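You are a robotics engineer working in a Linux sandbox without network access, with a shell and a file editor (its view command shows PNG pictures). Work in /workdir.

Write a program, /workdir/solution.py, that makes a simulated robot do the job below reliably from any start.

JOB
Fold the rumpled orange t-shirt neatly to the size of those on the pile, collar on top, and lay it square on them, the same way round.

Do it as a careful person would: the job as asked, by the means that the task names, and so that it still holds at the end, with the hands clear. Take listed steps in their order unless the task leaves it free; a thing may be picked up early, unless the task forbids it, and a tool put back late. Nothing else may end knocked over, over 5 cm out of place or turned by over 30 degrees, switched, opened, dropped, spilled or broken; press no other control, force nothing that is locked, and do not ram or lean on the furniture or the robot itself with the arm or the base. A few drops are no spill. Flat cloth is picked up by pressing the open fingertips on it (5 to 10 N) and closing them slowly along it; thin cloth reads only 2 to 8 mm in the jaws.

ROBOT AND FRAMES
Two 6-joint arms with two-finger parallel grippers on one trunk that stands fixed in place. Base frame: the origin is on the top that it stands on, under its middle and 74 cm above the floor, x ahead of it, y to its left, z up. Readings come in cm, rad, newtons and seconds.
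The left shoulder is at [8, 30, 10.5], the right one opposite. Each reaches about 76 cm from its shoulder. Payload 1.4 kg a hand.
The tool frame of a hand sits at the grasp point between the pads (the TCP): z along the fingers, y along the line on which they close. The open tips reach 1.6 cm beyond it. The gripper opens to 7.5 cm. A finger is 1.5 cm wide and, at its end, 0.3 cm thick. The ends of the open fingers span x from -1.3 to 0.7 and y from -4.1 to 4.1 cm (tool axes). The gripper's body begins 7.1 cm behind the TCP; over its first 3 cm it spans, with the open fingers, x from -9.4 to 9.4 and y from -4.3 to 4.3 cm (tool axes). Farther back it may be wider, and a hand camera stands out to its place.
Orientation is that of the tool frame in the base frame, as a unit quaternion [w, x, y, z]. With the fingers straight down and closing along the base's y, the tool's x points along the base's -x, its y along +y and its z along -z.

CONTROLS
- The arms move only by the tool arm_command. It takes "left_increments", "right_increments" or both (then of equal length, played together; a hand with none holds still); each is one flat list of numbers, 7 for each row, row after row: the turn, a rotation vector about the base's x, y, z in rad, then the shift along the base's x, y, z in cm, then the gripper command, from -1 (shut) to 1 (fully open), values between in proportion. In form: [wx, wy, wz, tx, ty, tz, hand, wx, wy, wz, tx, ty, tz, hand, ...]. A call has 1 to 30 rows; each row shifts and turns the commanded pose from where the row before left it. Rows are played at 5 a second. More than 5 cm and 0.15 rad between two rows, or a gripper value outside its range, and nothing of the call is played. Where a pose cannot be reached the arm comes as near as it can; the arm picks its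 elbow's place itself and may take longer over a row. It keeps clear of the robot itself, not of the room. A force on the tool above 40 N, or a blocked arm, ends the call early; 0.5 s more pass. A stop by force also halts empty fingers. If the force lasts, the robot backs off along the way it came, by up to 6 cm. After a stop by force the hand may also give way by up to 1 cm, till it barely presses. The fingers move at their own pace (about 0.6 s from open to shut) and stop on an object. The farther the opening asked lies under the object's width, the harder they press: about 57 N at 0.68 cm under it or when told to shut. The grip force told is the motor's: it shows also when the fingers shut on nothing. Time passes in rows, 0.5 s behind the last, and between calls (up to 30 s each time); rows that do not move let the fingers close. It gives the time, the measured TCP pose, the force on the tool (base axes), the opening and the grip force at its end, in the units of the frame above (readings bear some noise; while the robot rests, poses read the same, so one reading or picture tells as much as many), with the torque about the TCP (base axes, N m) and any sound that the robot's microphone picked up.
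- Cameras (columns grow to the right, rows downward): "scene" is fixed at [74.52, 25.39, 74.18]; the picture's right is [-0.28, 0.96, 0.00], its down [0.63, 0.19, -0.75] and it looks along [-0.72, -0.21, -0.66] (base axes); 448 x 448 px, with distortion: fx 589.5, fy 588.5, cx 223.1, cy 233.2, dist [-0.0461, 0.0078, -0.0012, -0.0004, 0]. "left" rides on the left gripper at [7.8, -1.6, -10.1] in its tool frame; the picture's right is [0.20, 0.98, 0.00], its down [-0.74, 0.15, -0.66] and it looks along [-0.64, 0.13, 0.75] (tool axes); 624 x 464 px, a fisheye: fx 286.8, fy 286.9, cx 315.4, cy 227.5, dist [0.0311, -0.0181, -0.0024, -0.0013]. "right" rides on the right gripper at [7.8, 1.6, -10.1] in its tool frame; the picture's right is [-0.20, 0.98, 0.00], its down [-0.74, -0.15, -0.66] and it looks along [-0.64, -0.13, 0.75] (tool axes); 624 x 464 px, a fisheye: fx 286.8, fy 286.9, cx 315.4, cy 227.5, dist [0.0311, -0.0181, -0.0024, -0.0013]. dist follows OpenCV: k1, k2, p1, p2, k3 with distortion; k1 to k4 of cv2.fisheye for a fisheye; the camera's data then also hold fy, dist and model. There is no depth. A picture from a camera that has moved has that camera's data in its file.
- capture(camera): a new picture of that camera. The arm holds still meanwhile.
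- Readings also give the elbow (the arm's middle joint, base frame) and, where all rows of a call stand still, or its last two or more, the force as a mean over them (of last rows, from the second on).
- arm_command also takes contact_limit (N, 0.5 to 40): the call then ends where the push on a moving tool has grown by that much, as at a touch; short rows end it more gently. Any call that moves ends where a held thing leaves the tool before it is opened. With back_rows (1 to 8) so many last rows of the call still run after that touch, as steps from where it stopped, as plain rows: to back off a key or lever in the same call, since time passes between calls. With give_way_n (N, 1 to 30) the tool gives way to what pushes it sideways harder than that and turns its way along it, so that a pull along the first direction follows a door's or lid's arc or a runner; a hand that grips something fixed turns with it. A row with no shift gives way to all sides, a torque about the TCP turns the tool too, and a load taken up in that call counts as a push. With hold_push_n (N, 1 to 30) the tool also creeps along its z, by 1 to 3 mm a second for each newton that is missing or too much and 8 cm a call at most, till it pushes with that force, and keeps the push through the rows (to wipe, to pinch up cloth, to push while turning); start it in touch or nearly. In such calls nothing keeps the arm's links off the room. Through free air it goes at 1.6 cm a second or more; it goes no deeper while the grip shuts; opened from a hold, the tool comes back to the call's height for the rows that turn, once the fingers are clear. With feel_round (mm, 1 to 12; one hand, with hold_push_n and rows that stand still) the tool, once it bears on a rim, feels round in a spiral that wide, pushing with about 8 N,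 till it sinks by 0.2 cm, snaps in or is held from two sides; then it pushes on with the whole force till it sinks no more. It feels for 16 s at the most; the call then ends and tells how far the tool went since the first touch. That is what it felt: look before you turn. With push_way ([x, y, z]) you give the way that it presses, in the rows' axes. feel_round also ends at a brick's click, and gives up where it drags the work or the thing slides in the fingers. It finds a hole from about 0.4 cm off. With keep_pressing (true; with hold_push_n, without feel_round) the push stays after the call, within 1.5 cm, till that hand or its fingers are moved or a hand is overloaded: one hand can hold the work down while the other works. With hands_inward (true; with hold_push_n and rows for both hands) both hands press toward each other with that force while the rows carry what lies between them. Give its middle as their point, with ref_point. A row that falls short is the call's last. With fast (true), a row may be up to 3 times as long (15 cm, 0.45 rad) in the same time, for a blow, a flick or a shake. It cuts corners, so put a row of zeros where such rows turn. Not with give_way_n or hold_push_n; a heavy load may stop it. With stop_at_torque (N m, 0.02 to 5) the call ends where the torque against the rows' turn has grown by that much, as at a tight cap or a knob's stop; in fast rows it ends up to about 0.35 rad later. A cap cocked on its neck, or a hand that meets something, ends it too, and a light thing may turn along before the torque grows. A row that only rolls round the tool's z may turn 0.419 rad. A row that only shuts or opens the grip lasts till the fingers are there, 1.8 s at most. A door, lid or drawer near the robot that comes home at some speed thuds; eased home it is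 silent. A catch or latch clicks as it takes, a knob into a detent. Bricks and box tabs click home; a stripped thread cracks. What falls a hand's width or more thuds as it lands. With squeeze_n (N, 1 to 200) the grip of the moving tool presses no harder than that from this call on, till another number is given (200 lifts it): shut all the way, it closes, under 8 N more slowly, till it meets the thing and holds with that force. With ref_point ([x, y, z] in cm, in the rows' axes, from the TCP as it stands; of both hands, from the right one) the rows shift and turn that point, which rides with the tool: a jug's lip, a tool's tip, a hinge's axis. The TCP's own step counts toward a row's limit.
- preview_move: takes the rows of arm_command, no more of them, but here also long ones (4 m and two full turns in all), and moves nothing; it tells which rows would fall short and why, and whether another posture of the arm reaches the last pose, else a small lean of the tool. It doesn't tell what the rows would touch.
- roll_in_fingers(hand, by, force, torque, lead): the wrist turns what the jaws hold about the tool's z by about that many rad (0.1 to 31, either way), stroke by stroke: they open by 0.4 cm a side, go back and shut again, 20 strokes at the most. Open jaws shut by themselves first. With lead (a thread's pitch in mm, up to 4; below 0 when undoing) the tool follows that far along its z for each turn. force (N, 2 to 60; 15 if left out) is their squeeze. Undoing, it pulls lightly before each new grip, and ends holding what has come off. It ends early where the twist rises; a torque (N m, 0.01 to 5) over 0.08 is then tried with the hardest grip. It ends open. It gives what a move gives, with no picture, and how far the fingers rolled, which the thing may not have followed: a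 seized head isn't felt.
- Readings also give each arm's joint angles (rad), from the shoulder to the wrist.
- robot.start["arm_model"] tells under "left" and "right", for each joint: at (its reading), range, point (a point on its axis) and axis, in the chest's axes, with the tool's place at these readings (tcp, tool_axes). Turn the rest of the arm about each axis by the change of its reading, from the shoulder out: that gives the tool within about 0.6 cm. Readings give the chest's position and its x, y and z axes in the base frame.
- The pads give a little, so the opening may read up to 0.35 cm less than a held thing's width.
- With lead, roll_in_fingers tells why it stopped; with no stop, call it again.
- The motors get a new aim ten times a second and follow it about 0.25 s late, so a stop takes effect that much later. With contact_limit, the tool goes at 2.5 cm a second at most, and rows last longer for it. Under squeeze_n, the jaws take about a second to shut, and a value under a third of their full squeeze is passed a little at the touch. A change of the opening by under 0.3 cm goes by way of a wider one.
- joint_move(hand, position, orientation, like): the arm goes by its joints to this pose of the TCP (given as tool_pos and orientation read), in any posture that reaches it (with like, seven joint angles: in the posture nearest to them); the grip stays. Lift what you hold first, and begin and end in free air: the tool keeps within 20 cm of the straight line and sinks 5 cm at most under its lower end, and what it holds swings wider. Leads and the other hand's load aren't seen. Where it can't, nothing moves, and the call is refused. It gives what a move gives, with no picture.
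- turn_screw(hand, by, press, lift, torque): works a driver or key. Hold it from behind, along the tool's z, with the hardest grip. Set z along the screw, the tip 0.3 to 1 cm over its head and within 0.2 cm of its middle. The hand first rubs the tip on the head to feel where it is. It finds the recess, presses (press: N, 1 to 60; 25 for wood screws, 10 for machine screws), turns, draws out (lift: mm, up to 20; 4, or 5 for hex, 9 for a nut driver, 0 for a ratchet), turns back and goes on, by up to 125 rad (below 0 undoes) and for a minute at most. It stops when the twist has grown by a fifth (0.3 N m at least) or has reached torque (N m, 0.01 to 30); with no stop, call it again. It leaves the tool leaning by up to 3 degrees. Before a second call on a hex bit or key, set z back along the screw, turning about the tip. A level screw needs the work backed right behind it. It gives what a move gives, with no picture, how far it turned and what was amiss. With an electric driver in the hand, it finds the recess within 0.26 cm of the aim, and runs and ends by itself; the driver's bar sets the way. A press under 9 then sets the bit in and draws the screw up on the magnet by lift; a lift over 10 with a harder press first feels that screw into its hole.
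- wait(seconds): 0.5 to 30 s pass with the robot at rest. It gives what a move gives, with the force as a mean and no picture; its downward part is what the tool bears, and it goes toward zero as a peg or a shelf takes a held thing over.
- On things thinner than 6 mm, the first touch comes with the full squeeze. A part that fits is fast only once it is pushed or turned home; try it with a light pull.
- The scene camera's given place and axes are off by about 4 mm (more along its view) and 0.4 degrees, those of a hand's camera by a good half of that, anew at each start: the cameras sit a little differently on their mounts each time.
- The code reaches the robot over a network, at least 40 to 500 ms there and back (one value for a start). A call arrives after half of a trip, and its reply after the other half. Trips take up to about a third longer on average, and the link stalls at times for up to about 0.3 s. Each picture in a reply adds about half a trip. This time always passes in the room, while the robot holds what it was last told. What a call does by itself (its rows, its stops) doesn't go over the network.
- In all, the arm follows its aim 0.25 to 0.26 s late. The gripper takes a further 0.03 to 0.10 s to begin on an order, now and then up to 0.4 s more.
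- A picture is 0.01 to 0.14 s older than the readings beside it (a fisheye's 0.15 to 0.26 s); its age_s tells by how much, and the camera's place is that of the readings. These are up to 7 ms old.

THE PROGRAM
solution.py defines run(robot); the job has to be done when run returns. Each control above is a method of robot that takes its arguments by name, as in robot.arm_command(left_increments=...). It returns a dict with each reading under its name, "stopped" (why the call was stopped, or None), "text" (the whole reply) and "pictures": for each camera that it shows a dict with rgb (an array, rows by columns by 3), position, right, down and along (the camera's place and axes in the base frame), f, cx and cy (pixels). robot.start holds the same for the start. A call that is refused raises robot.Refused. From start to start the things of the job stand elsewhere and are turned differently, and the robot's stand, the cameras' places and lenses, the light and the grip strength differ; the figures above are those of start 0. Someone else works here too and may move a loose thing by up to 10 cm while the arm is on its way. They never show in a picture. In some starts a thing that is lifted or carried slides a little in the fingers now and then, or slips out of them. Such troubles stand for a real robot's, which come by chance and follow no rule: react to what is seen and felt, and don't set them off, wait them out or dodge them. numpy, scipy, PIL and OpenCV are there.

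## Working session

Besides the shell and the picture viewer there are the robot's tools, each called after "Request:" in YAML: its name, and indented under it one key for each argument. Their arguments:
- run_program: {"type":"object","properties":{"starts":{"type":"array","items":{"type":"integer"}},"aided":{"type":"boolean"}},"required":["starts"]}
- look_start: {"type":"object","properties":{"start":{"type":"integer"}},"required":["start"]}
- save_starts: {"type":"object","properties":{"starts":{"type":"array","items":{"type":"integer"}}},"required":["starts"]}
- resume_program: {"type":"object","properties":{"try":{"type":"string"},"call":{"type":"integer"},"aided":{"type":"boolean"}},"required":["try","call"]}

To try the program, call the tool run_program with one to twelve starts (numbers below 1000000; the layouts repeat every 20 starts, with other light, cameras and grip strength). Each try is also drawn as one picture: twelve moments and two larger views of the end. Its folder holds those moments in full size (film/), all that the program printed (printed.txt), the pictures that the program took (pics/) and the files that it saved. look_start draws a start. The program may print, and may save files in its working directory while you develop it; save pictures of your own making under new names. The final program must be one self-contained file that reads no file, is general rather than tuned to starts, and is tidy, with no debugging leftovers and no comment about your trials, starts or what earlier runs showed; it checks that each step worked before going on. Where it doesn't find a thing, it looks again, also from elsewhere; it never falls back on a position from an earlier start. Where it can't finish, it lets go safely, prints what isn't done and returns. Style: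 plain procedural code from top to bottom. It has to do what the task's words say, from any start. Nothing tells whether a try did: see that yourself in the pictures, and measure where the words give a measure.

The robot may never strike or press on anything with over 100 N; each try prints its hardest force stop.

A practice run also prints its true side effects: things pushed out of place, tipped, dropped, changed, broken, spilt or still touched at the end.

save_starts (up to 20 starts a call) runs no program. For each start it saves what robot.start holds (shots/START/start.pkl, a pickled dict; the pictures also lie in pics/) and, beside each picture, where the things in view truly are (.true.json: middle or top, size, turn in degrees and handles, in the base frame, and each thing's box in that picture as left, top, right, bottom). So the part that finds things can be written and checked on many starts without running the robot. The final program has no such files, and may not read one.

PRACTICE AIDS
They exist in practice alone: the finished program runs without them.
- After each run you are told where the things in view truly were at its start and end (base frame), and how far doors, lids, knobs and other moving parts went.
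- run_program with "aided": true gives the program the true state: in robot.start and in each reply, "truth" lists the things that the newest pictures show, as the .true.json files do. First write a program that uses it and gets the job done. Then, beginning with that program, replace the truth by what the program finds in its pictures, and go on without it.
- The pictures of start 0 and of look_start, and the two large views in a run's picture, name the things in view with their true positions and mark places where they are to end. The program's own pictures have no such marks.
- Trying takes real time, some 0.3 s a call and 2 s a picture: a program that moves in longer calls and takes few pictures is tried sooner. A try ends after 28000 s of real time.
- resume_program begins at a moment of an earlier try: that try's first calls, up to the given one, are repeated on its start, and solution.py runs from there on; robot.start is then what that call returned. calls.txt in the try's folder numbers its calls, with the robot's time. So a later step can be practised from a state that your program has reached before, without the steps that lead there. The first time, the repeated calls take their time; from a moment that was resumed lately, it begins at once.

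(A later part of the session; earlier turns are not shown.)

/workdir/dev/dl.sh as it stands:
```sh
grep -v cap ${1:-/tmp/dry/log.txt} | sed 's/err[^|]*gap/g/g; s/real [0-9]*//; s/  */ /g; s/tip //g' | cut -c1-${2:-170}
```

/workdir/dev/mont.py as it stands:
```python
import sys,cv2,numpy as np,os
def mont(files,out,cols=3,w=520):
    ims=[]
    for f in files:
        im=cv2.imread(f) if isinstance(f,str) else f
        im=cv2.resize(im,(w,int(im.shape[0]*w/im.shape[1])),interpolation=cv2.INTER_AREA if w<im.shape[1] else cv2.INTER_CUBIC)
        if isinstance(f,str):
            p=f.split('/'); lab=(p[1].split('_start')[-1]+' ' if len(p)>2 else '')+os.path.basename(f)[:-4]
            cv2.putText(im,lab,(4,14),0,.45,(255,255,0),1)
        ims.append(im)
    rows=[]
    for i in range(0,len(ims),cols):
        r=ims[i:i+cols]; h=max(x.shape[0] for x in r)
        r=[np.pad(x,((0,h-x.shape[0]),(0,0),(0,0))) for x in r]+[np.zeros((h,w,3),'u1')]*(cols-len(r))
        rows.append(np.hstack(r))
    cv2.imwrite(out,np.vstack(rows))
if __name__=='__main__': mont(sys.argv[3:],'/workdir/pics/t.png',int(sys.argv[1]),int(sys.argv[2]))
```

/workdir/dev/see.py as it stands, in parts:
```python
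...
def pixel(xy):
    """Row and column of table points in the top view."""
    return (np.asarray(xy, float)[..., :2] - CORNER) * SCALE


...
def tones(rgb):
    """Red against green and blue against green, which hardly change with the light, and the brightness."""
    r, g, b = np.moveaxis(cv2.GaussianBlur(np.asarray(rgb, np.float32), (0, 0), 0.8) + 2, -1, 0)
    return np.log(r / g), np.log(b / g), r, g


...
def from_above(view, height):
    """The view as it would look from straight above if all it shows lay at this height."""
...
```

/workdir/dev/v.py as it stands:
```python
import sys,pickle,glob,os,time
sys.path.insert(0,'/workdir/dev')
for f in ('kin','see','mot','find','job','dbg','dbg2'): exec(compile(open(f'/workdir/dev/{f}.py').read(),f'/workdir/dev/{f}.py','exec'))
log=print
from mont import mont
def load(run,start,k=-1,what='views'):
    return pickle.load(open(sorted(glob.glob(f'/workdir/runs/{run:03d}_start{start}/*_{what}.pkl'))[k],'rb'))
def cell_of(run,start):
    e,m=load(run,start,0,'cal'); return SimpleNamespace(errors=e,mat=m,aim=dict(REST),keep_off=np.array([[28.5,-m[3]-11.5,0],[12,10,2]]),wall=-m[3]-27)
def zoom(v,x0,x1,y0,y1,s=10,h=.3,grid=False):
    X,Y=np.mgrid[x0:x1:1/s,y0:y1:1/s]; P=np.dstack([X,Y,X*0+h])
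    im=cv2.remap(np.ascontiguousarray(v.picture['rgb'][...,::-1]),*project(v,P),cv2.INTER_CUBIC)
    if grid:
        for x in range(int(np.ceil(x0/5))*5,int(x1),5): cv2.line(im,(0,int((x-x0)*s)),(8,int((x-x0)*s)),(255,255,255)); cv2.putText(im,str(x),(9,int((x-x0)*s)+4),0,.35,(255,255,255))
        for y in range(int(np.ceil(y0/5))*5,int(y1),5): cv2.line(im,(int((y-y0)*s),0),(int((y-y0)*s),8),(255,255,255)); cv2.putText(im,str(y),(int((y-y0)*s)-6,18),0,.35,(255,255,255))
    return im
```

```bash
cd /workdir; ls runs/018_start1 runs/018_start1/film; cat /tmp/t7.py; cat dev/fake.py; dev/dl.sh runs/018_start1/log.txt 230 | tail -42
```

```text
runs/018_start1:
019_cal.pkl
019_calviews.pkl
021_pile.pkl
021_top.jpg
025_top.jpg
025_views.pkl
033_top.jpg
033_views.pkl
047_top.jpg
047_views.pkl
062_top.jpg
062_views.pkl
074_top.jpg
074_views.pkl
086_top.jpg
086_views.pkl
098_top.jpg
098_views.pkl
108_top.jpg
108_views.pkl
117_top.jpg
117_views.pkl
128_pile.pkl
128_top.jpg
calls.txt
film
film.png
log.txt
pics
printed.txt
solution.py

runs/018_start1/film:
00_0s.png
01_19s.png
02_38s.png
03_63s.png
04_75s.png
05_107s.png
06_126s.png
07_155s.png
08_191s.png
09_235s.png
10_265s.png
11_312s.png
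exec(open('/workdir/dev/v.py').read())
ims=[]
for s in (0,1,5,7):
    v=load(18,s,-2); ims.append(zoom(v[0],12,42,2,32,14,.5,True))
for s in (0,1,5,7):
    v=load(18,s,-1); ims.append(zoom(v[1],12,42,-22,8,14,.9,True))
for s in (0,1,5,7):
    v=load(18,s,-1,'pile'); y=-cell_of(18,s).mat[3]-11.5; ims.append(zoom(v,13,43,y-15,y+15,14,4.3,True))
mont(ims,'/workdir/pics/t.png',4,420)
"""Kinematic stand-in for dry runs: catches crashes and unreachable poses before a real try."""
import sys,os,pickle,json,copy
src=open('/workdir/solution.py').read(); os.makedirs('/tmp/dry',exist_ok=True); os.chdir('/tmp/dry'); os.system('rm -f /tmp/dry/*')
exec(compile(src,'/workdir/solution.py','exec'))
class Fake:
    class Refused(Exception): pass
    def __init__(s,i):
        s.start=pickle.load(open(f'/workdir/shots/{i}/start.pkl','rb')); s.truth=json.load(open(f'/workdir/shots/{i}/pics/000_scene.true.json'))['things']
        s.sh=[x for x in s.truth if x['name'].startswith('folded')][0]['centre'][1]+27.5
        s.P={h:[np.array(s.start[h+'_tool_pos']),matrix(s.start[h+'_orientation']),1] for h in HANDS}; s.t=0; s.m={}; s.rays={}
        for n,p in s.start['pictures'].items():
            pos,R=s.P[n][:2] if n in HANDS else (np.zeros(3),np.eye(3))
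            s.m[n]=(R.T@(p['position']-pos),R.T@np.array([p['right'],p['down'],p['along']]).T)
            H,W=p['rgb'].shape[:2]; s.rays[n]=rays(p,np.stack(np.mgrid[0:H,0:W][::-1],-1)).reshape(H,W,3)
        s.tex=np.zeros(GRID.shape[:2]+(3,),'u1'); s.tex[:]=(170,128,88); X,Y=GRID[...,0],GRID[...,1]-s.sh
        s.tex[(X>-5)&(X<43)&(Y>-16)&(Y<42)]=(70,100,80); s.tex[(X>44)|(Y<-43)]=(140,130,120)
        s.tex[(abs(X-28.5)<11.5)&(abs(Y+27.5)<9.5)]=(190,103,48); s.tex[np.hypot(X-33,Y+27.5)<2.5]=(70,100,190); s.bare=s.tex.copy(); s.X,s.Y=X,Y+s.sh
        c=s.truth[0]['centre']; s.tex[np.hypot(X-c[0],Y+s.sh-c[1])<10]=(190,103,48)
        s.start['pictures']={n:s.capture(n)['pictures'][n] for n in s.m}; s.start['truth']=s.truth
    def capture(s,camera):
        pos,R=s.P[camera][:2] if camera in HANDS else (np.zeros(3),np.eye(3)); o=pos+R@s.m[camera][0]; A=R@s.m[camera][1]
        d=s.rays[camera]@A.T; P=o+d*(o[2]/np.maximum(-d[...,2],1e-3))[...,None]; px=pixel(P).astype('f4')
        p=dict(s.start['pictures'][camera]); p.update(position=o,right=A[:,0],down=A[:,1],along=A[:,2],rgb=cv2.remap(s.tex,px[...,1],px[...,0],cv2.INTER_LINEAR,borderValue=(140,130,120)))
        return dict(pictures={camera:p},truth=s.truth,text='',stopped=None)
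    def arm_command(s,**kw):
        for h in HANDS:
            rows=np.reshape(kw.get(h+'_increments',[]),(-1,7)); assert len(rows)<=30
            for r in rows:
                k=3 if kw.get("fast") else 1; assert np.linalg.norm(r[:3])<=.15*k and np.linalg.norm(r[3:6])<=5*k and abs(r[6])<=1
                s.P[h]=[s.P[h][0]+r[3:6],Rot.from_rotvec(r[:3]).as_matrix()@s.P[h][1],r[6]]
                q=joints_for(h,*s.P[h][:2])
                if (q<LOW-[0,0,.25,0,0,0]).any() or (q>HIGH).any(): print('LIMIT',DBG.n,h,joints_for(h,*s.P[h][:2]))
            if len(rows): n=len(rows)
        s.t+=n*.2+.8; r=dict(stopped=None,text='',clock=round(s.t,1),pictures={})
        for h in HANDS:
            r.update({h+'_tool_pos':s.P[h][0].copy(),h+'_orientation':np.roll(Rot.from_matrix(s.P[h][1]).as_quat(),1),h+'_ft_force':[0,0,0],h+'_ft_torque':[0,0,0],h+'_finger_gap':round(max(.26,(s.P[h][2]+1)*3.75),2),h+'_grip_force':10})
        return r

def paint(cell,m,badge=None):
    f=cell.robot.robot; f.tex=f.bare.copy(); f.tex[m]=(190,103,48)
    if badge is not None: f.tex[np.linalg.norm(GRID-badge,axis=2)<2.8]=(70,100,190)
ST=SimpleNamespace(k=0)
SEQ=[((-22,30),(23,32.6),1),((22.6,32.6),(-14.7,1.3),0),((-10,39.2),(-14.7,1.3),1),((-10,39.2),(-10,1.3),0)]
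SEQ[1]=((-22.6,32.6),(14.7,1.3),0)
@_hook('hang_and_lay')
def _(old,cell,*a):
    old(cell,*a); l,r,up=SEQ[min(ST.k,3)]; ST.k+=1; L,R=(aimed_tip(cell,h)[:2]-[.5,0] for h in HANDS); l,r=np.array(l),np.array(r)
    t=heading(L-R)-heading(l-r); w=heading(L-R)+90
    lie=np.r_[(L+R)/2-spin('z',t)[:2,:2]@((l+r)/2-PATTERN_MIDDLE),t,w,R@toward(w),0,0,0]
    paint(cell,off_shirt(lie,GRID)<0,on_table(lie,BADGE) if up else None)
@_hook('shake_out')
def _(old,cell,*a):
    ST.k=0; f=cell.robot.robot; paint(cell,np.hypot((f.X-32)/6,(f.Y-cell.mat[1]+29)/22)<1); old(cell,*a)
@_hook('fold_far_side')
def _(old,cell,*a):
    old(cell,*a); f=cell.robot.robot; y=aimed_tip(cell,'right')[1]-1.3; ST.y=y; paint(cell,(abs(f.X-27.5)<9.5)&(abs(f.Y-y-21.5)<21.5))
@_hook('fold_in_half')
def _(old,cell,*a):
    old(cell,*a); f=cell.robot.robot; paint(cell,(abs(f.X-27.5)<9.5)&(abs(f.Y-ST.y-10.5)<11),np.array([27.5,ST.y+15]))
if __name__=='__main__':
    for i in sys.argv[1:]: DBG.n=0; f=Fake(int(i)); run(f); print(i,'ok',round(f.t),'s',DBG.n,'calls')
# 93 t 214.7 rows 3 | l [14.1 24.6 1.1] [-95 -13 -16] g 2.49 | r [ 10. -13.1 1.2] [81 -7 -5] g 2.51
ROOM 0.6 [((22, 1), 0.6)]
# 94 t 216.9 rows 8 | l [14.2 24.5 8.4] [-67 -11 -8] g 2.49 | r [ 9.9 -13.1 8.5] [81 -7 -5] g 2.51
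# 95 t 221.8 rows 21 | l [30.2 17.8 38. ] [ 71 -17 -47] g 0.39 | r [22.7 -8.9 39.1] [-42 -15 50] g 0.23
cloth 1121 printed 2.4
fit [ 20.49 6.25 350.79 173.88 -10.19 0.57 0.77 1.22] 7 creases [ 8.31 10.48]
== fold_far_side 98
pinch [array([42. , 13.4]), array([ 31.66, -16.7 ])] [[-96.0, 0.0, 0.0], [84.0, 0.0, 0.0]] 0.0
# 99 t 228.8 rows 23 | l [41.7 13.6 9.1] [-96 0 0] g 3.48 | r [ 31.6 -16.5 9.6] [83 1 0] g 3.53
# 100 t 232.5 rows 12 | l [42.2 13.5 0. ] [-96 0 1] g 0.18 | r [ 31.5 -16.5 0.1] [84 0 0] g 0.31
# 101 t 235.0 rows 9 | l [47.9 18.4 1.1] [-96 0 0] g 0.18 | r [ 40.9 -12.3 1.4] [84 0 0] g 0.3
# 102 t 238.5 rows 14 | l [26.9 18.4 1.3] [-90 0 35] g 0.18 | r [ 33.7 -12.3 1.1] [ 90 0 -34] g 0.3
# 103 t 239.7 rows 3 | l [25.8 18.2 1.3] [-90 1 35] g 2.48 | r [ 32.8 -12.1 1.3] [ 90 0 -35] g 2.49
# 104 t 242.1 rows 8 | l [22.4 18.7 8.2] [-90 -1 34] g 2.48 | r [ 29.4 -12.5 8.2] [ 90 -1 -34] g 2.49
# 105 t 247.6 rows 24 | l [30.4 17.7 38. ] [ 70 -16 -47] g 0.34 | r [22.8 -8.9 39.3] [-42 -15 50] g 0.39
cloth 847 printed 2.12
block [27.35 7.42] 91.25 [42.24 20.06 1. 0.98]
== fold_in_half 108
pinch [array([35.6, 26. ]), array([19. , 26.4])] [[-45.0, 24.0, -0.0], [63.0, 27.0, 1.0]] 0.28
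# 109 t 252.3 rows 16 | l [37.3 29. 9.5] [-46 25 0] g 4.99 | r [17.2 22.7 9.5] [62 27 2] g 5.03
ROOM -1.0 [((30, 4), -1.0), ((30, 4), -0.0)]
# 110 t 265.4 rows 12 | l [36.2 25.1 0.3] [-45 28 -1] g 0.31 | r [20. 27.6 0.6] [63 31 1] g 0.37
# 111 t 272.2 rows 24 | l [ 36. -11. 2.5] [-37 18 10] g 0.28 | r [ 20.3 -11.8 2.5] [19 25 23] g 0.35
# 112 t 273.6 rows 3 | l [ 36.4 -12. 2.4] [-36 20 10] g 1.97 | r [ 19.9 -13. 2.2] [17 23 21] g 2.01
# 113 t 276.0 rows 8 | l [ 36.6 -15.2 8.3] [-41 29 6] g 1.97 | r [ 19.8 -16.3 9.2] [17 21 21] g 2.01
# 114 t 280.1 rows 17 | l [30.5 17.8 38.4] [ 70 -16 -48] g 0.34 | r [22.7 -9. 39.5] [-42 -15 50] g 0.22
cloth 436 printed 63.16
block [27.98 -5.13] -89.75 [20.21 21.65 1. 0.23]
== stack 117
pinch [array([19. , -5.6]), array([37. , -5.6])] [[-90.0, 10.0, 12.0], [90.0, 10.0, 12.0]] 0.0
# 118 t 285.9 rows 22 | l [18. -3.5 9.5] [-89 11 11] g 5.98 | r [37.8 -7.5 9.6] [88 13 8] g 6.01
# 119 t 290.1 rows 12 | l [19.6 -6.1 0.6] [-90 12 14] g 1.53 | r [36.2 -5.6 0.9] [89 11 13] g 1.79 stopped in row 11 (right hand): the held thing left the tool; the commanded pose is now the measured one
# 120 t 291.1 rows 2 | l [19.5 -6.3 0.4] [-90 12 14] g 0.66 | r [36.2 -5.6 0.6] [89 10 13] g 0.79
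# 121 t 293.7 rows 8 | l [20. -5.3 12.6] [-92 14 15] g 0.58 | r [36. -5.5 12.2] [86 17 6] g 0.67
# 122 t 298.1 rows 18 | l [ 27. -19.5 13.4] [180 -3 18] g 0.57 | r [ 27.6 -35.3 13.1] [5 1 1] g 0.64
# 123 t 300.4 rows 7 | l [ 27.3 -19.5 6.1] [179 -1 13] g 0.57 | r [ 27.4 -35.9 5.6] [ 5 -1 0] g 0.65
# 124 t 301.9 rows 3 | l [ 27.3 -18.4 5.2] [180 0 12] g 3.01 | r [ 27.4 -37.2 5.4] [ 6 -2 -3] g 2.96
# 125 t 304.2 rows 8 | l [ 27.2 -15.8 12.8] [-180 0 12] g 3.01 | r [ 27.1 -39.4 12.1] [ 10 -5 -15] g 2.95
# 126 t 310.9 rows 30 | l [30.6 16.4 36.5] [ 59 -7 -47] g 0.21 | r [24.2 -9.2 34.1] [-41 6 42] g 0.3
# 127 t 312.1 rows 3 | l [30.2 17.7 38. ] [ 70 -16 -48] g 0.21 | r [22.5 -8.1 36.1] [-42 1 45] g 0.3
block [ 27.6 -29.39] -176.01527139182485 [22.94 22.67 0.98 0.59]
pile 4.45 [ 29.45 -28.95]
```

View /workdir/pics/t.png

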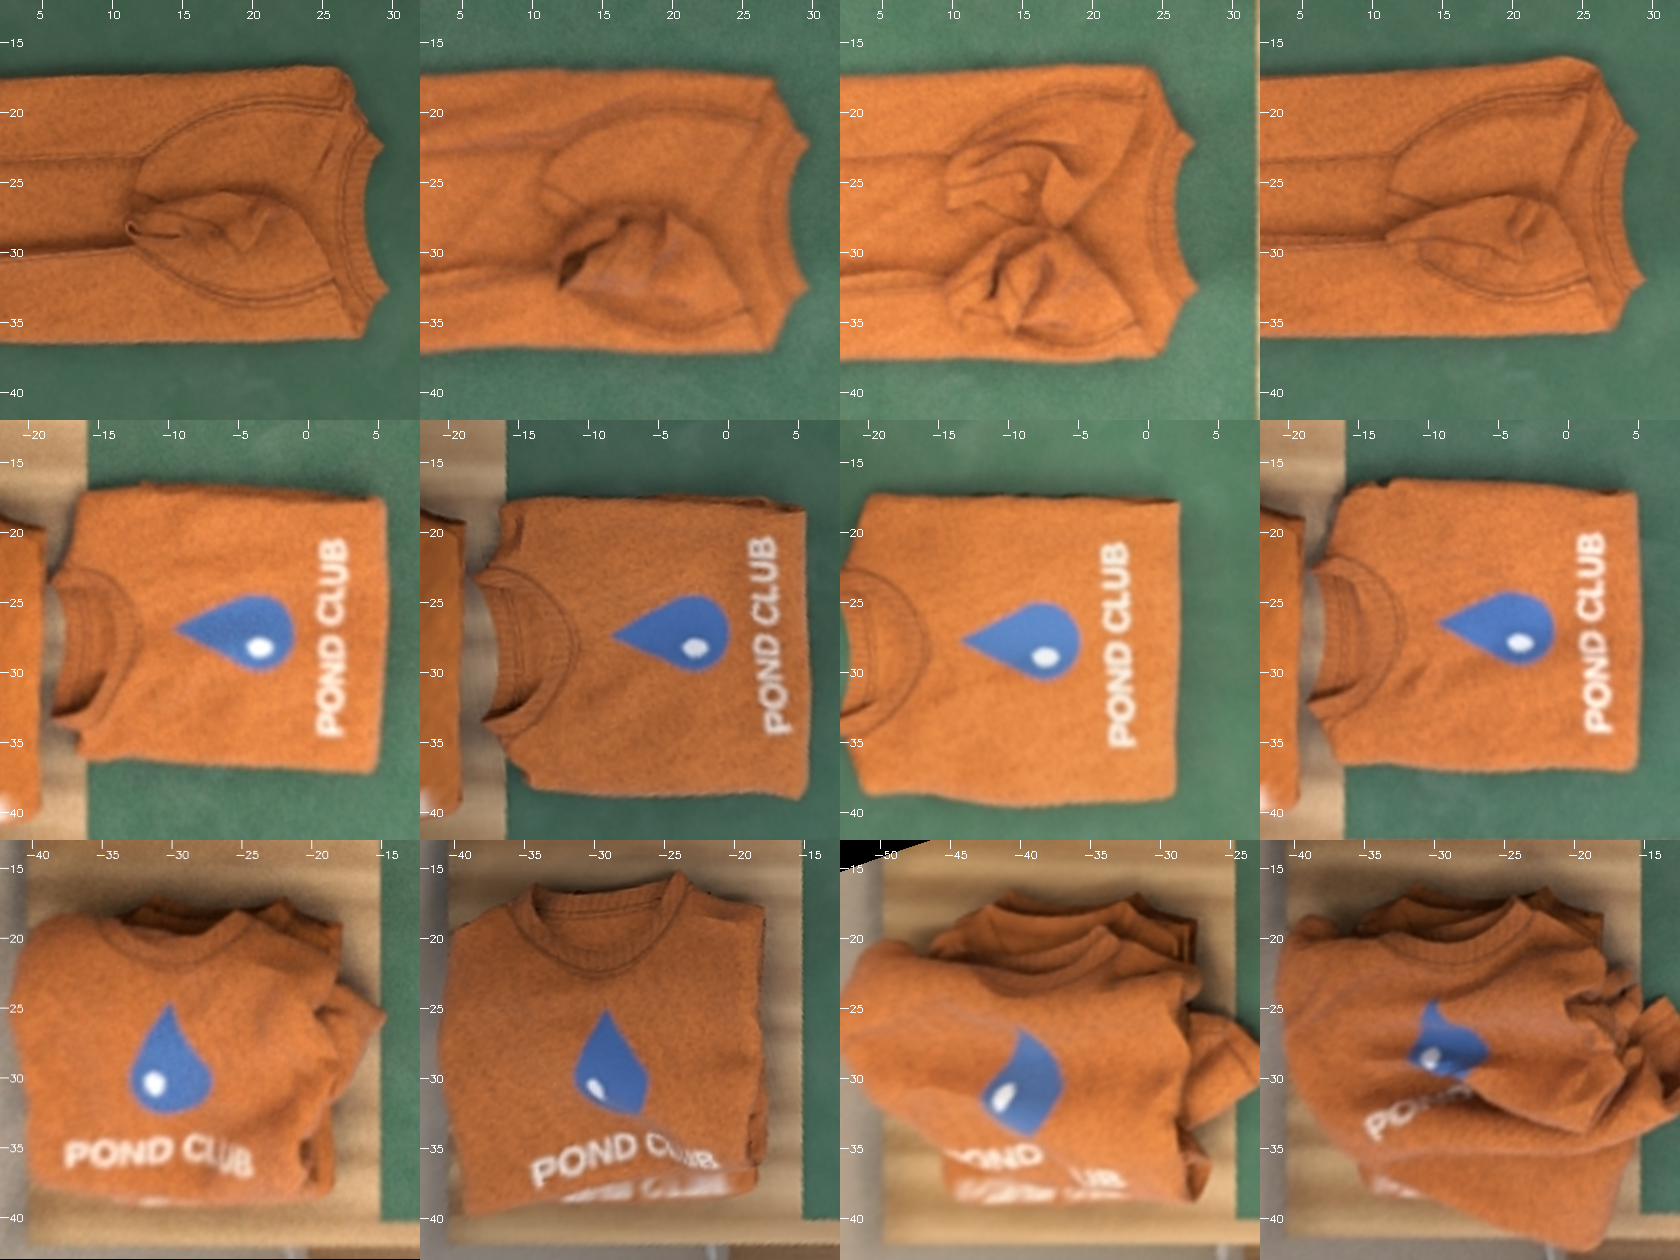

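View /workdir/start0/pics/000_scene.png

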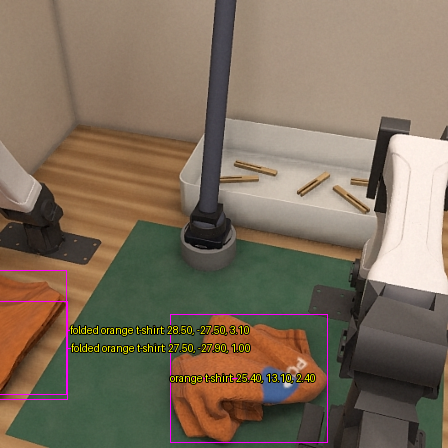

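```bash
cd /workdir; for s in 0 1 5 7; do echo S$s; grep -A3 "== stack" runs/018_start$s/log.txt | tail -1 | cut -c1-250; grep "cap scene" runs/018_start$s/log.txt | tail -2 | cut -c1-420; done; grep -A3 "== fold_far" runs/018_start1/log.txt | tail -1; grep "cap right" runs/018_start1/log.txt | tail -1; python3 -c "
import json
for t in json.load(open('shots/0/pics/000_scene.true.json'))['things']: print(t)"; nproc
```

```text
S0
# 142 t 378.3 real 2163 rows 13  | l tip [19.  -6.   0.7] [-92  12  15] err [ 0.7 -0.7  2.2] F [0 0 9] gap 0.33 | r tip [33.3 -5.4  0.9] [87 11 13] err [-0.8  0.3  2.5] F [ 1  1 12] gap 0.76
# 131 cap scene {'centre': [26.6, 8.8, 0.7], 'corners': [[35.0, -14.2, 1.2], [35.6, 27.6, 0.9], [17.7, 27.0, 1.1], [17.5, -12.9, 1.1]], 'top_z': 3.8, 'own_corners': [[29.9, -13.7, 1.1], [23.7, -12.9, 1.9], [30.3, 20.7, 0.8], [29.4, 18.7, 3.4]], 'lies_open': 0.53, 'neck': [27.3, 27.9, 0.2]}
# 140 cap scene {'centre': [26.3, -5.6, 1.2], 'corners': [[35.0, -16.6, 1.5], [35.8, 4.3, 1.9], [17.3, 5.0, 1.1], [16.7, -16.3, 1.1]], 'top_z': 3.3, 'own_corners': [[29.8, -13.1, 0.9], [22.8, -12.2, 1.1], [29.2, -11.1, 2.0], [32.7, -7.8, 0.9]], 'lies_open': 0.3, 'neck': [27.5, -17.5, 0.2]}
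S1
# 119 t 290.1 real 1628 rows 12  | l tip [19.6 -6.1  0.6] [-90  12  14] err [ 0.5 -0.4  2.2] F [0 0 2] gap 1.53 | r tip [36.2 -5.6  0.9] [89 11 13] err [-0.8 -0.   2.6] F [-4 -2  1] gap 1.79 stopped in row 11 (right hand): the held thing left the too
# 108 cap scene {'centre': [27.4, 8.8, 0.8], 'corners': [[37.1, -13.7, 0.7], [36.9, 26.7, 0.6], [17.9, 27.2, 0.8], [18.9, -13.5, 1.0]], 'top_z': 6.1, 'own_corners': [[33.6, -13.4, 1.3], [23.6, -12.6, 0.7], [30.9, 19.3, 1.2], [27.9, 16.4, 2.3]], 'lies_open': 0.54, 'neck': [27.6, 28.1, 0.2]}
# 117 cap scene {'centre': [27.8, -4.8, 1.4], 'corners': [[37.1, -14.9, 1.4], [37.4, 3.9, 3.8], [18.0, 4.8, 2.8], [18.5, -16.4, 0.9]], 'top_z': 4.4, 'own_corners': [[33.6, -12.9, 0.7], [23.1, -12.1, 0.6], [30.2, -9.7, 0.6], [30.5, -3.0, 0.5]], 'lies_open': 0.3, 'neck': [28.5, -16.6, 0.2]}
S5
# 146 t 374.4 real 2003 rows 12  | l tip [ 20.3 -11.2   0.6] [-93  16  15] err [ 1.3 -0.9  2.3] F [0 1 8] gap 0.66 | r tip [ 37.2 -10.    0.6] [88 12 12] err [-0.4  0.3  2.2] F [ 2  2 10] gap 0.63
# 135 cap scene {'centre': [27.8, 6.7, 0.8], 'corners': [[37.4, -16.0, 1.3], [37.1, 25.1, 0.4], [17.0, 24.3, 0.9], [18.4, -15.9, 0.9]], 'top_z': 4.3, 'own_corners': [[33.0, -15.6, 1.1], [22.9, -15.0, 0.6], [27.6, 16.6, 1.8], [30.7, 13.8, 2.3]], 'lies_open': 0.56, 'neck': [27.5, 26.0, 0.2]}
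# 144 cap scene {'centre': [28.1, -8.4, 1.2], 'corners': [[38.0, -19.6, 1.5], [37.7, 1.6, 2.3], [17.6, 2.1, 2.1], [17.3, -19.6, 0.2]], 'top_z': 3.7, 'own_corners': [[31.9, -14.9, 1.0], [22.3, -13.8, 0.5], [29.9, -13.9, 1.0], [31.7, -9.0, 0.9]], 'lies_open': 0.33, 'neck': [28.9, -21.1, 0.2]}
S7
# 130 t 339.4 real 1828 rows 12  | l tip [18.6 -6.1  0.7] [-91  12  15] err [ 0.7 -0.4  2.3] F [0 1 9] gap 0.53 | r tip [33.2 -5.7  1. ] [89 11 14] err [-1.3  0.   2.6] F [-2 -2 11] gap 0.81
# 119 cap scene {'centre': [27.0, 8.5, 0.7], 'corners': [[35.3, -14.6, 1.1], [35.7, 27.2, 0.4], [17.5, 26.2, 0.5], [18.6, -13.9, 1.2]], 'top_z': 3.8, 'own_corners': [[29.1, -13.8, 1.2], [23.9, -13.4, 1.1], [29.6, 20.3, 1.2], [30.8, 20.2, 2.8]], 'lies_open': 0.53, 'neck': [27.3, 27.7, 0.2]}
# 128 cap scene {'centre': [26.9, -5.6, 1.3], 'corners': [[36.0, -16.4, 1.4], [35.8, 3.9, 3.1], [17.2, 4.5, 1.6], [17.3, -15.6, 1.6]], 'top_z': 4.1, 'own_corners': [[29.1, -13.4, 1.0], [23.5, -12.8, 0.6], [28.1, -11.3, 1.5], [33.0, -4.3, 0.9]], 'lies_open': 0.3, 'neck': [28.0, -17.4, 0.2]}
# 100 t 232.5 real 1309 rows 12  | l tip [42.2 13.5  0. ] [-96   0   1] err [0.2 0.1 1.7] F [ 2 -1  9] gap 0.18 | r tip [ 31.5 -16.5   0.1] [84  0  0] err [-0.1  0.2  1.4] F [-1  0 10] gap 0.31
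# 128 cap right {'centre': [27.7, -28.4, 5.5], 'corners': [[37.4, -36.7, 7.4], [34.8, -17.6, 5.4], [17.7, -17.9, 4.4], [18.7, -38.7, 4.6]], 'top_z': 8.9, 'own_corners': [[19.9, -34.8, 4.8], [20.8, -23.6, 4.8], [22.7, -30.7, 4.9], [29.1, -31.4, 4.7]], 'lies_open': 0.29, 'neck': [16.8, -29.6, 4.0]}
{'name': 'orange t-shirt', 'centre': [25.4, 13.1, 2.4], 'corners': [[36.2, 8.4, 0.1], [23.4, 25.1, 2.7], [14.5, 20.0, 1.2], [25.6, 2.4, 1.1]], 'top_z': 6.8, 'own_corners': [[24.1, 15.8, 0.1], [23.4, 13.4, 0.1], [28.8, 8.8, 0.1], [17.2, 12.9, 0.7]], 'lies_open': 0.23, 'neck': [31.3, 14.5, 1.0], 'box': [170, 314, 327, 442]}
{'name': 'folded orange t-shirt', 'centre': [28.5, -27.5, 3.1], 'size': [18.9, 22.9, 2.1], 'yaw': 91.0, 'tilt': 0, 'foot_top_z': [2.1, 4.2], 'box': [-13, 270, 66, 394]}
{'name': 'folded orange t-shirt', 'centre': [27.5, -27.9, 1.0], 'size': [18.9, 22.9, 2.1], 'yaw': 89.0, 'tilt': 0, 'foot_top_z': [-0.2, 2.2], 'box': [-13, 301, 67, 399]}
{'name': 'cool pack', 'centre': [36.2, 50.5, 0.8], 'size': [8.8, 5.0, 1.6], 'yaw': -179.0, 'tilt': 0, 'foot_top_z': [0.0, 1.6]}
{'name': 'test strip box', 'centre': [24.2, 50.7, 0.9], 'size': [8.5, 4.2, 1.7], 'yaw': 178.0, 'tilt': 0, 'foot_top_z': [0.0, 1.7]}
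{'name': 'blue mailer left inner wall', 'centre': [27.6, 61.5, 0.2], 'handles': [[27.6, 59.0, 0.2]], 'moves': 'turns', 'axis': [-1.0, 0.0, 0.0], 'pivot': [27.6, 64.8, 0.2], 'now': 0.0, 'shut_open': [90.0, 0.0]}
{'name': 'blue mailer left wall top', 'centre': [27.6, 65.1, 0.2], 'moves': 'turns', 'axis': [-1.0, 0.0, 0.0], 'pivot': [27.6, 65.5, 0.2], 'now': 0.0, 'shut_open': [90.0, 0.0]}
{'name': 'blue mailer left front ear', 'centre': [37.0, 69.8, 0.2], 'handles': [[36.6, 67.6, 0.2]], 'moves': 'turns', 'axis': [-1.0, 0.0, 0.0], 'pivot': [37.2, 72.5, 0.2], 'now': -0.0, 'shut_open': [90.0, 0.0]}
{'name': 'blue mailer left outer wall', 'centre': [27.6, 68.8, 0.2], 'moves': 'turns', 'axis': [-1.0, 0.0, 0.0], 'pivot': [27.6, 72.2, 0.2], 'now': 0.0, 'shut_open': [90.0, 0.0]}
2
```

```bash
cd /workdir; cat > /tmp/t8.py <<'E'
exec(open('/workdir/dev/v.py').read())
ims=[]
for s in (0,5):
    v=load(18,s,0,'pile'); y=-cell_of(18,s).mat[3]-11.5; ims.append(zoom(v,13,43,y-15,y+15,20,3.4,True)); print(v.origin)
    ims.append(cv2.resize(v.picture['rgb'][...,::-1],None,fx=1,fy=1))
mont(ims,'/workdir/pics/t.png',2,600)
E
python3 /tmp/t8.py
```

```text
[10.8  -8.6  46.81]
[10.79 -9.01 45.09]
```

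View /workdir/pics/t.png

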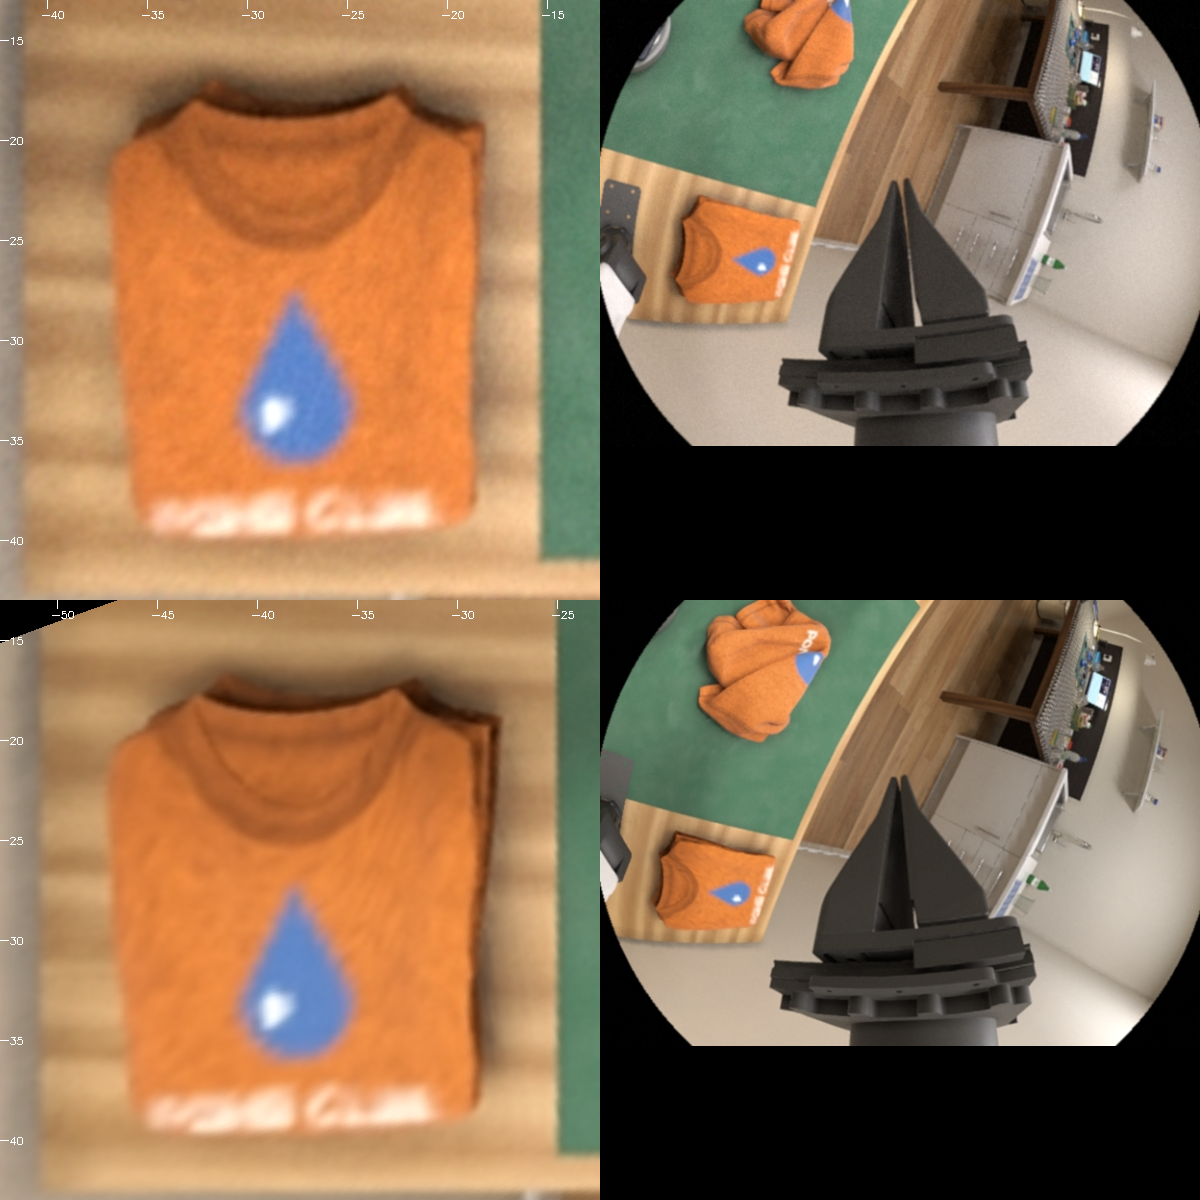

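```bash
cd /workdir; cat > /tmp/t9.py <<'E'
exec(open('/workdir/dev/v.py').read())
ims=[]
for s in (0,1,2,3,5,7,8,13):
    v=load(18,s,0,'pile'); c=cell_of(18,s); y=-c.mat[3]-11.5; top=from_above(v,3.0)
    red,blue,r,g=tones(top.rgb); red=red-v.mat_tone[0]; blue=blue-v.mat_tone[1]
    j=int(pixel([0,y])[1]); rows=[int(pixel([x,0])[0]) for x in (37,38,38.5,39,39.5,40,40.5,41,42)]
    print(s,red[rows,j-25:j+25].mean(1),blue[rows,j-25:j+25].mean(1),r[rows,j-25:j+25].mean(1).round())
    im=top.rgb.copy(); o=im.copy(); o[top.orange]=(255,0,0); o[(blue>0.0)&(r>120)]=(255,255,255); 
    ims.append(np.vstack([im[115:270,j-70:j+70,::-1],o[115:270,j-70:j+70,::-1]]))
mont(ims,'/workdir/pics/t.png',8,200)
E
python3 /tmp/t9.py
```

```text
0 [0.87 0.7  0.61 0.5  0.48 0.61 0.63 0.59 0.55] [-0.46 -0.16 -0.05  0.04  0.04 -0.07 -0.15 -0.16 -0.12] [239. 251. 254. 255. 255. 228. 202. 201. 227.]
1 [0.89 0.67 0.61 0.56 0.62 0.66 0.63 0.6  0.56] [-0.47 -0.07 -0.    0.03 -0.03 -0.16 -0.17 -0.16 -0.13] [177. 193. 196. 204. 188. 147. 143. 150. 172.]
2 [0.86 0.64 0.58 0.54 0.59 0.64 0.61 0.59 0.55] [-0.44 -0.05  0.01  0.04 -0.03 -0.16 -0.17 -0.16 -0.12] [214. 232. 236. 244. 225. 179. 174. 183. 209.]
3 [0.7  0.56 0.58 0.66 0.64 0.61 0.59 0.57 0.51] [-0.12  0.03  0.01 -0.13 -0.16 -0.16 -0.16 -0.14 -0.04] [212. 226. 222. 176. 160. 163. 170. 185. 178.]
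5 [0.85 0.64 0.57 0.49 0.52 0.63 0.62 0.59 0.55] [-0.44 -0.08  0.01  0.06  0.03 -0.12 -0.17 -0.16 -0.11] [235. 248. 251. 255. 249. 209. 196. 203. 228.]
7 [0.8  0.6  0.55 0.59 0.64 0.61 0.59 0.57 0.53] [-0.3   0.    0.04 -0.01 -0.11 -0.16 -0.15 -0.14 -0.08] [208. 224. 231. 219. 186. 167. 171. 183. 198.]
8 [0.82 0.59 0.52 0.5  0.59 0.61 0.59 0.57 0.53] [-0.42 -0.02  0.04  0.05 -0.05 -0.16 -0.15 -0.14 -0.08] [236. 249. 250. 251. 231. 195. 197. 210. 235.]
13 [0.88 0.66 0.59 0.54 0.57 0.64 0.61 0.58 0.55] [-0.48 -0.09 -0.01  0.04 -0.   -0.14 -0.17 -0.16 -0.13] [211. 228. 233. 241. 232. 185. 174. 181. 205.]
```

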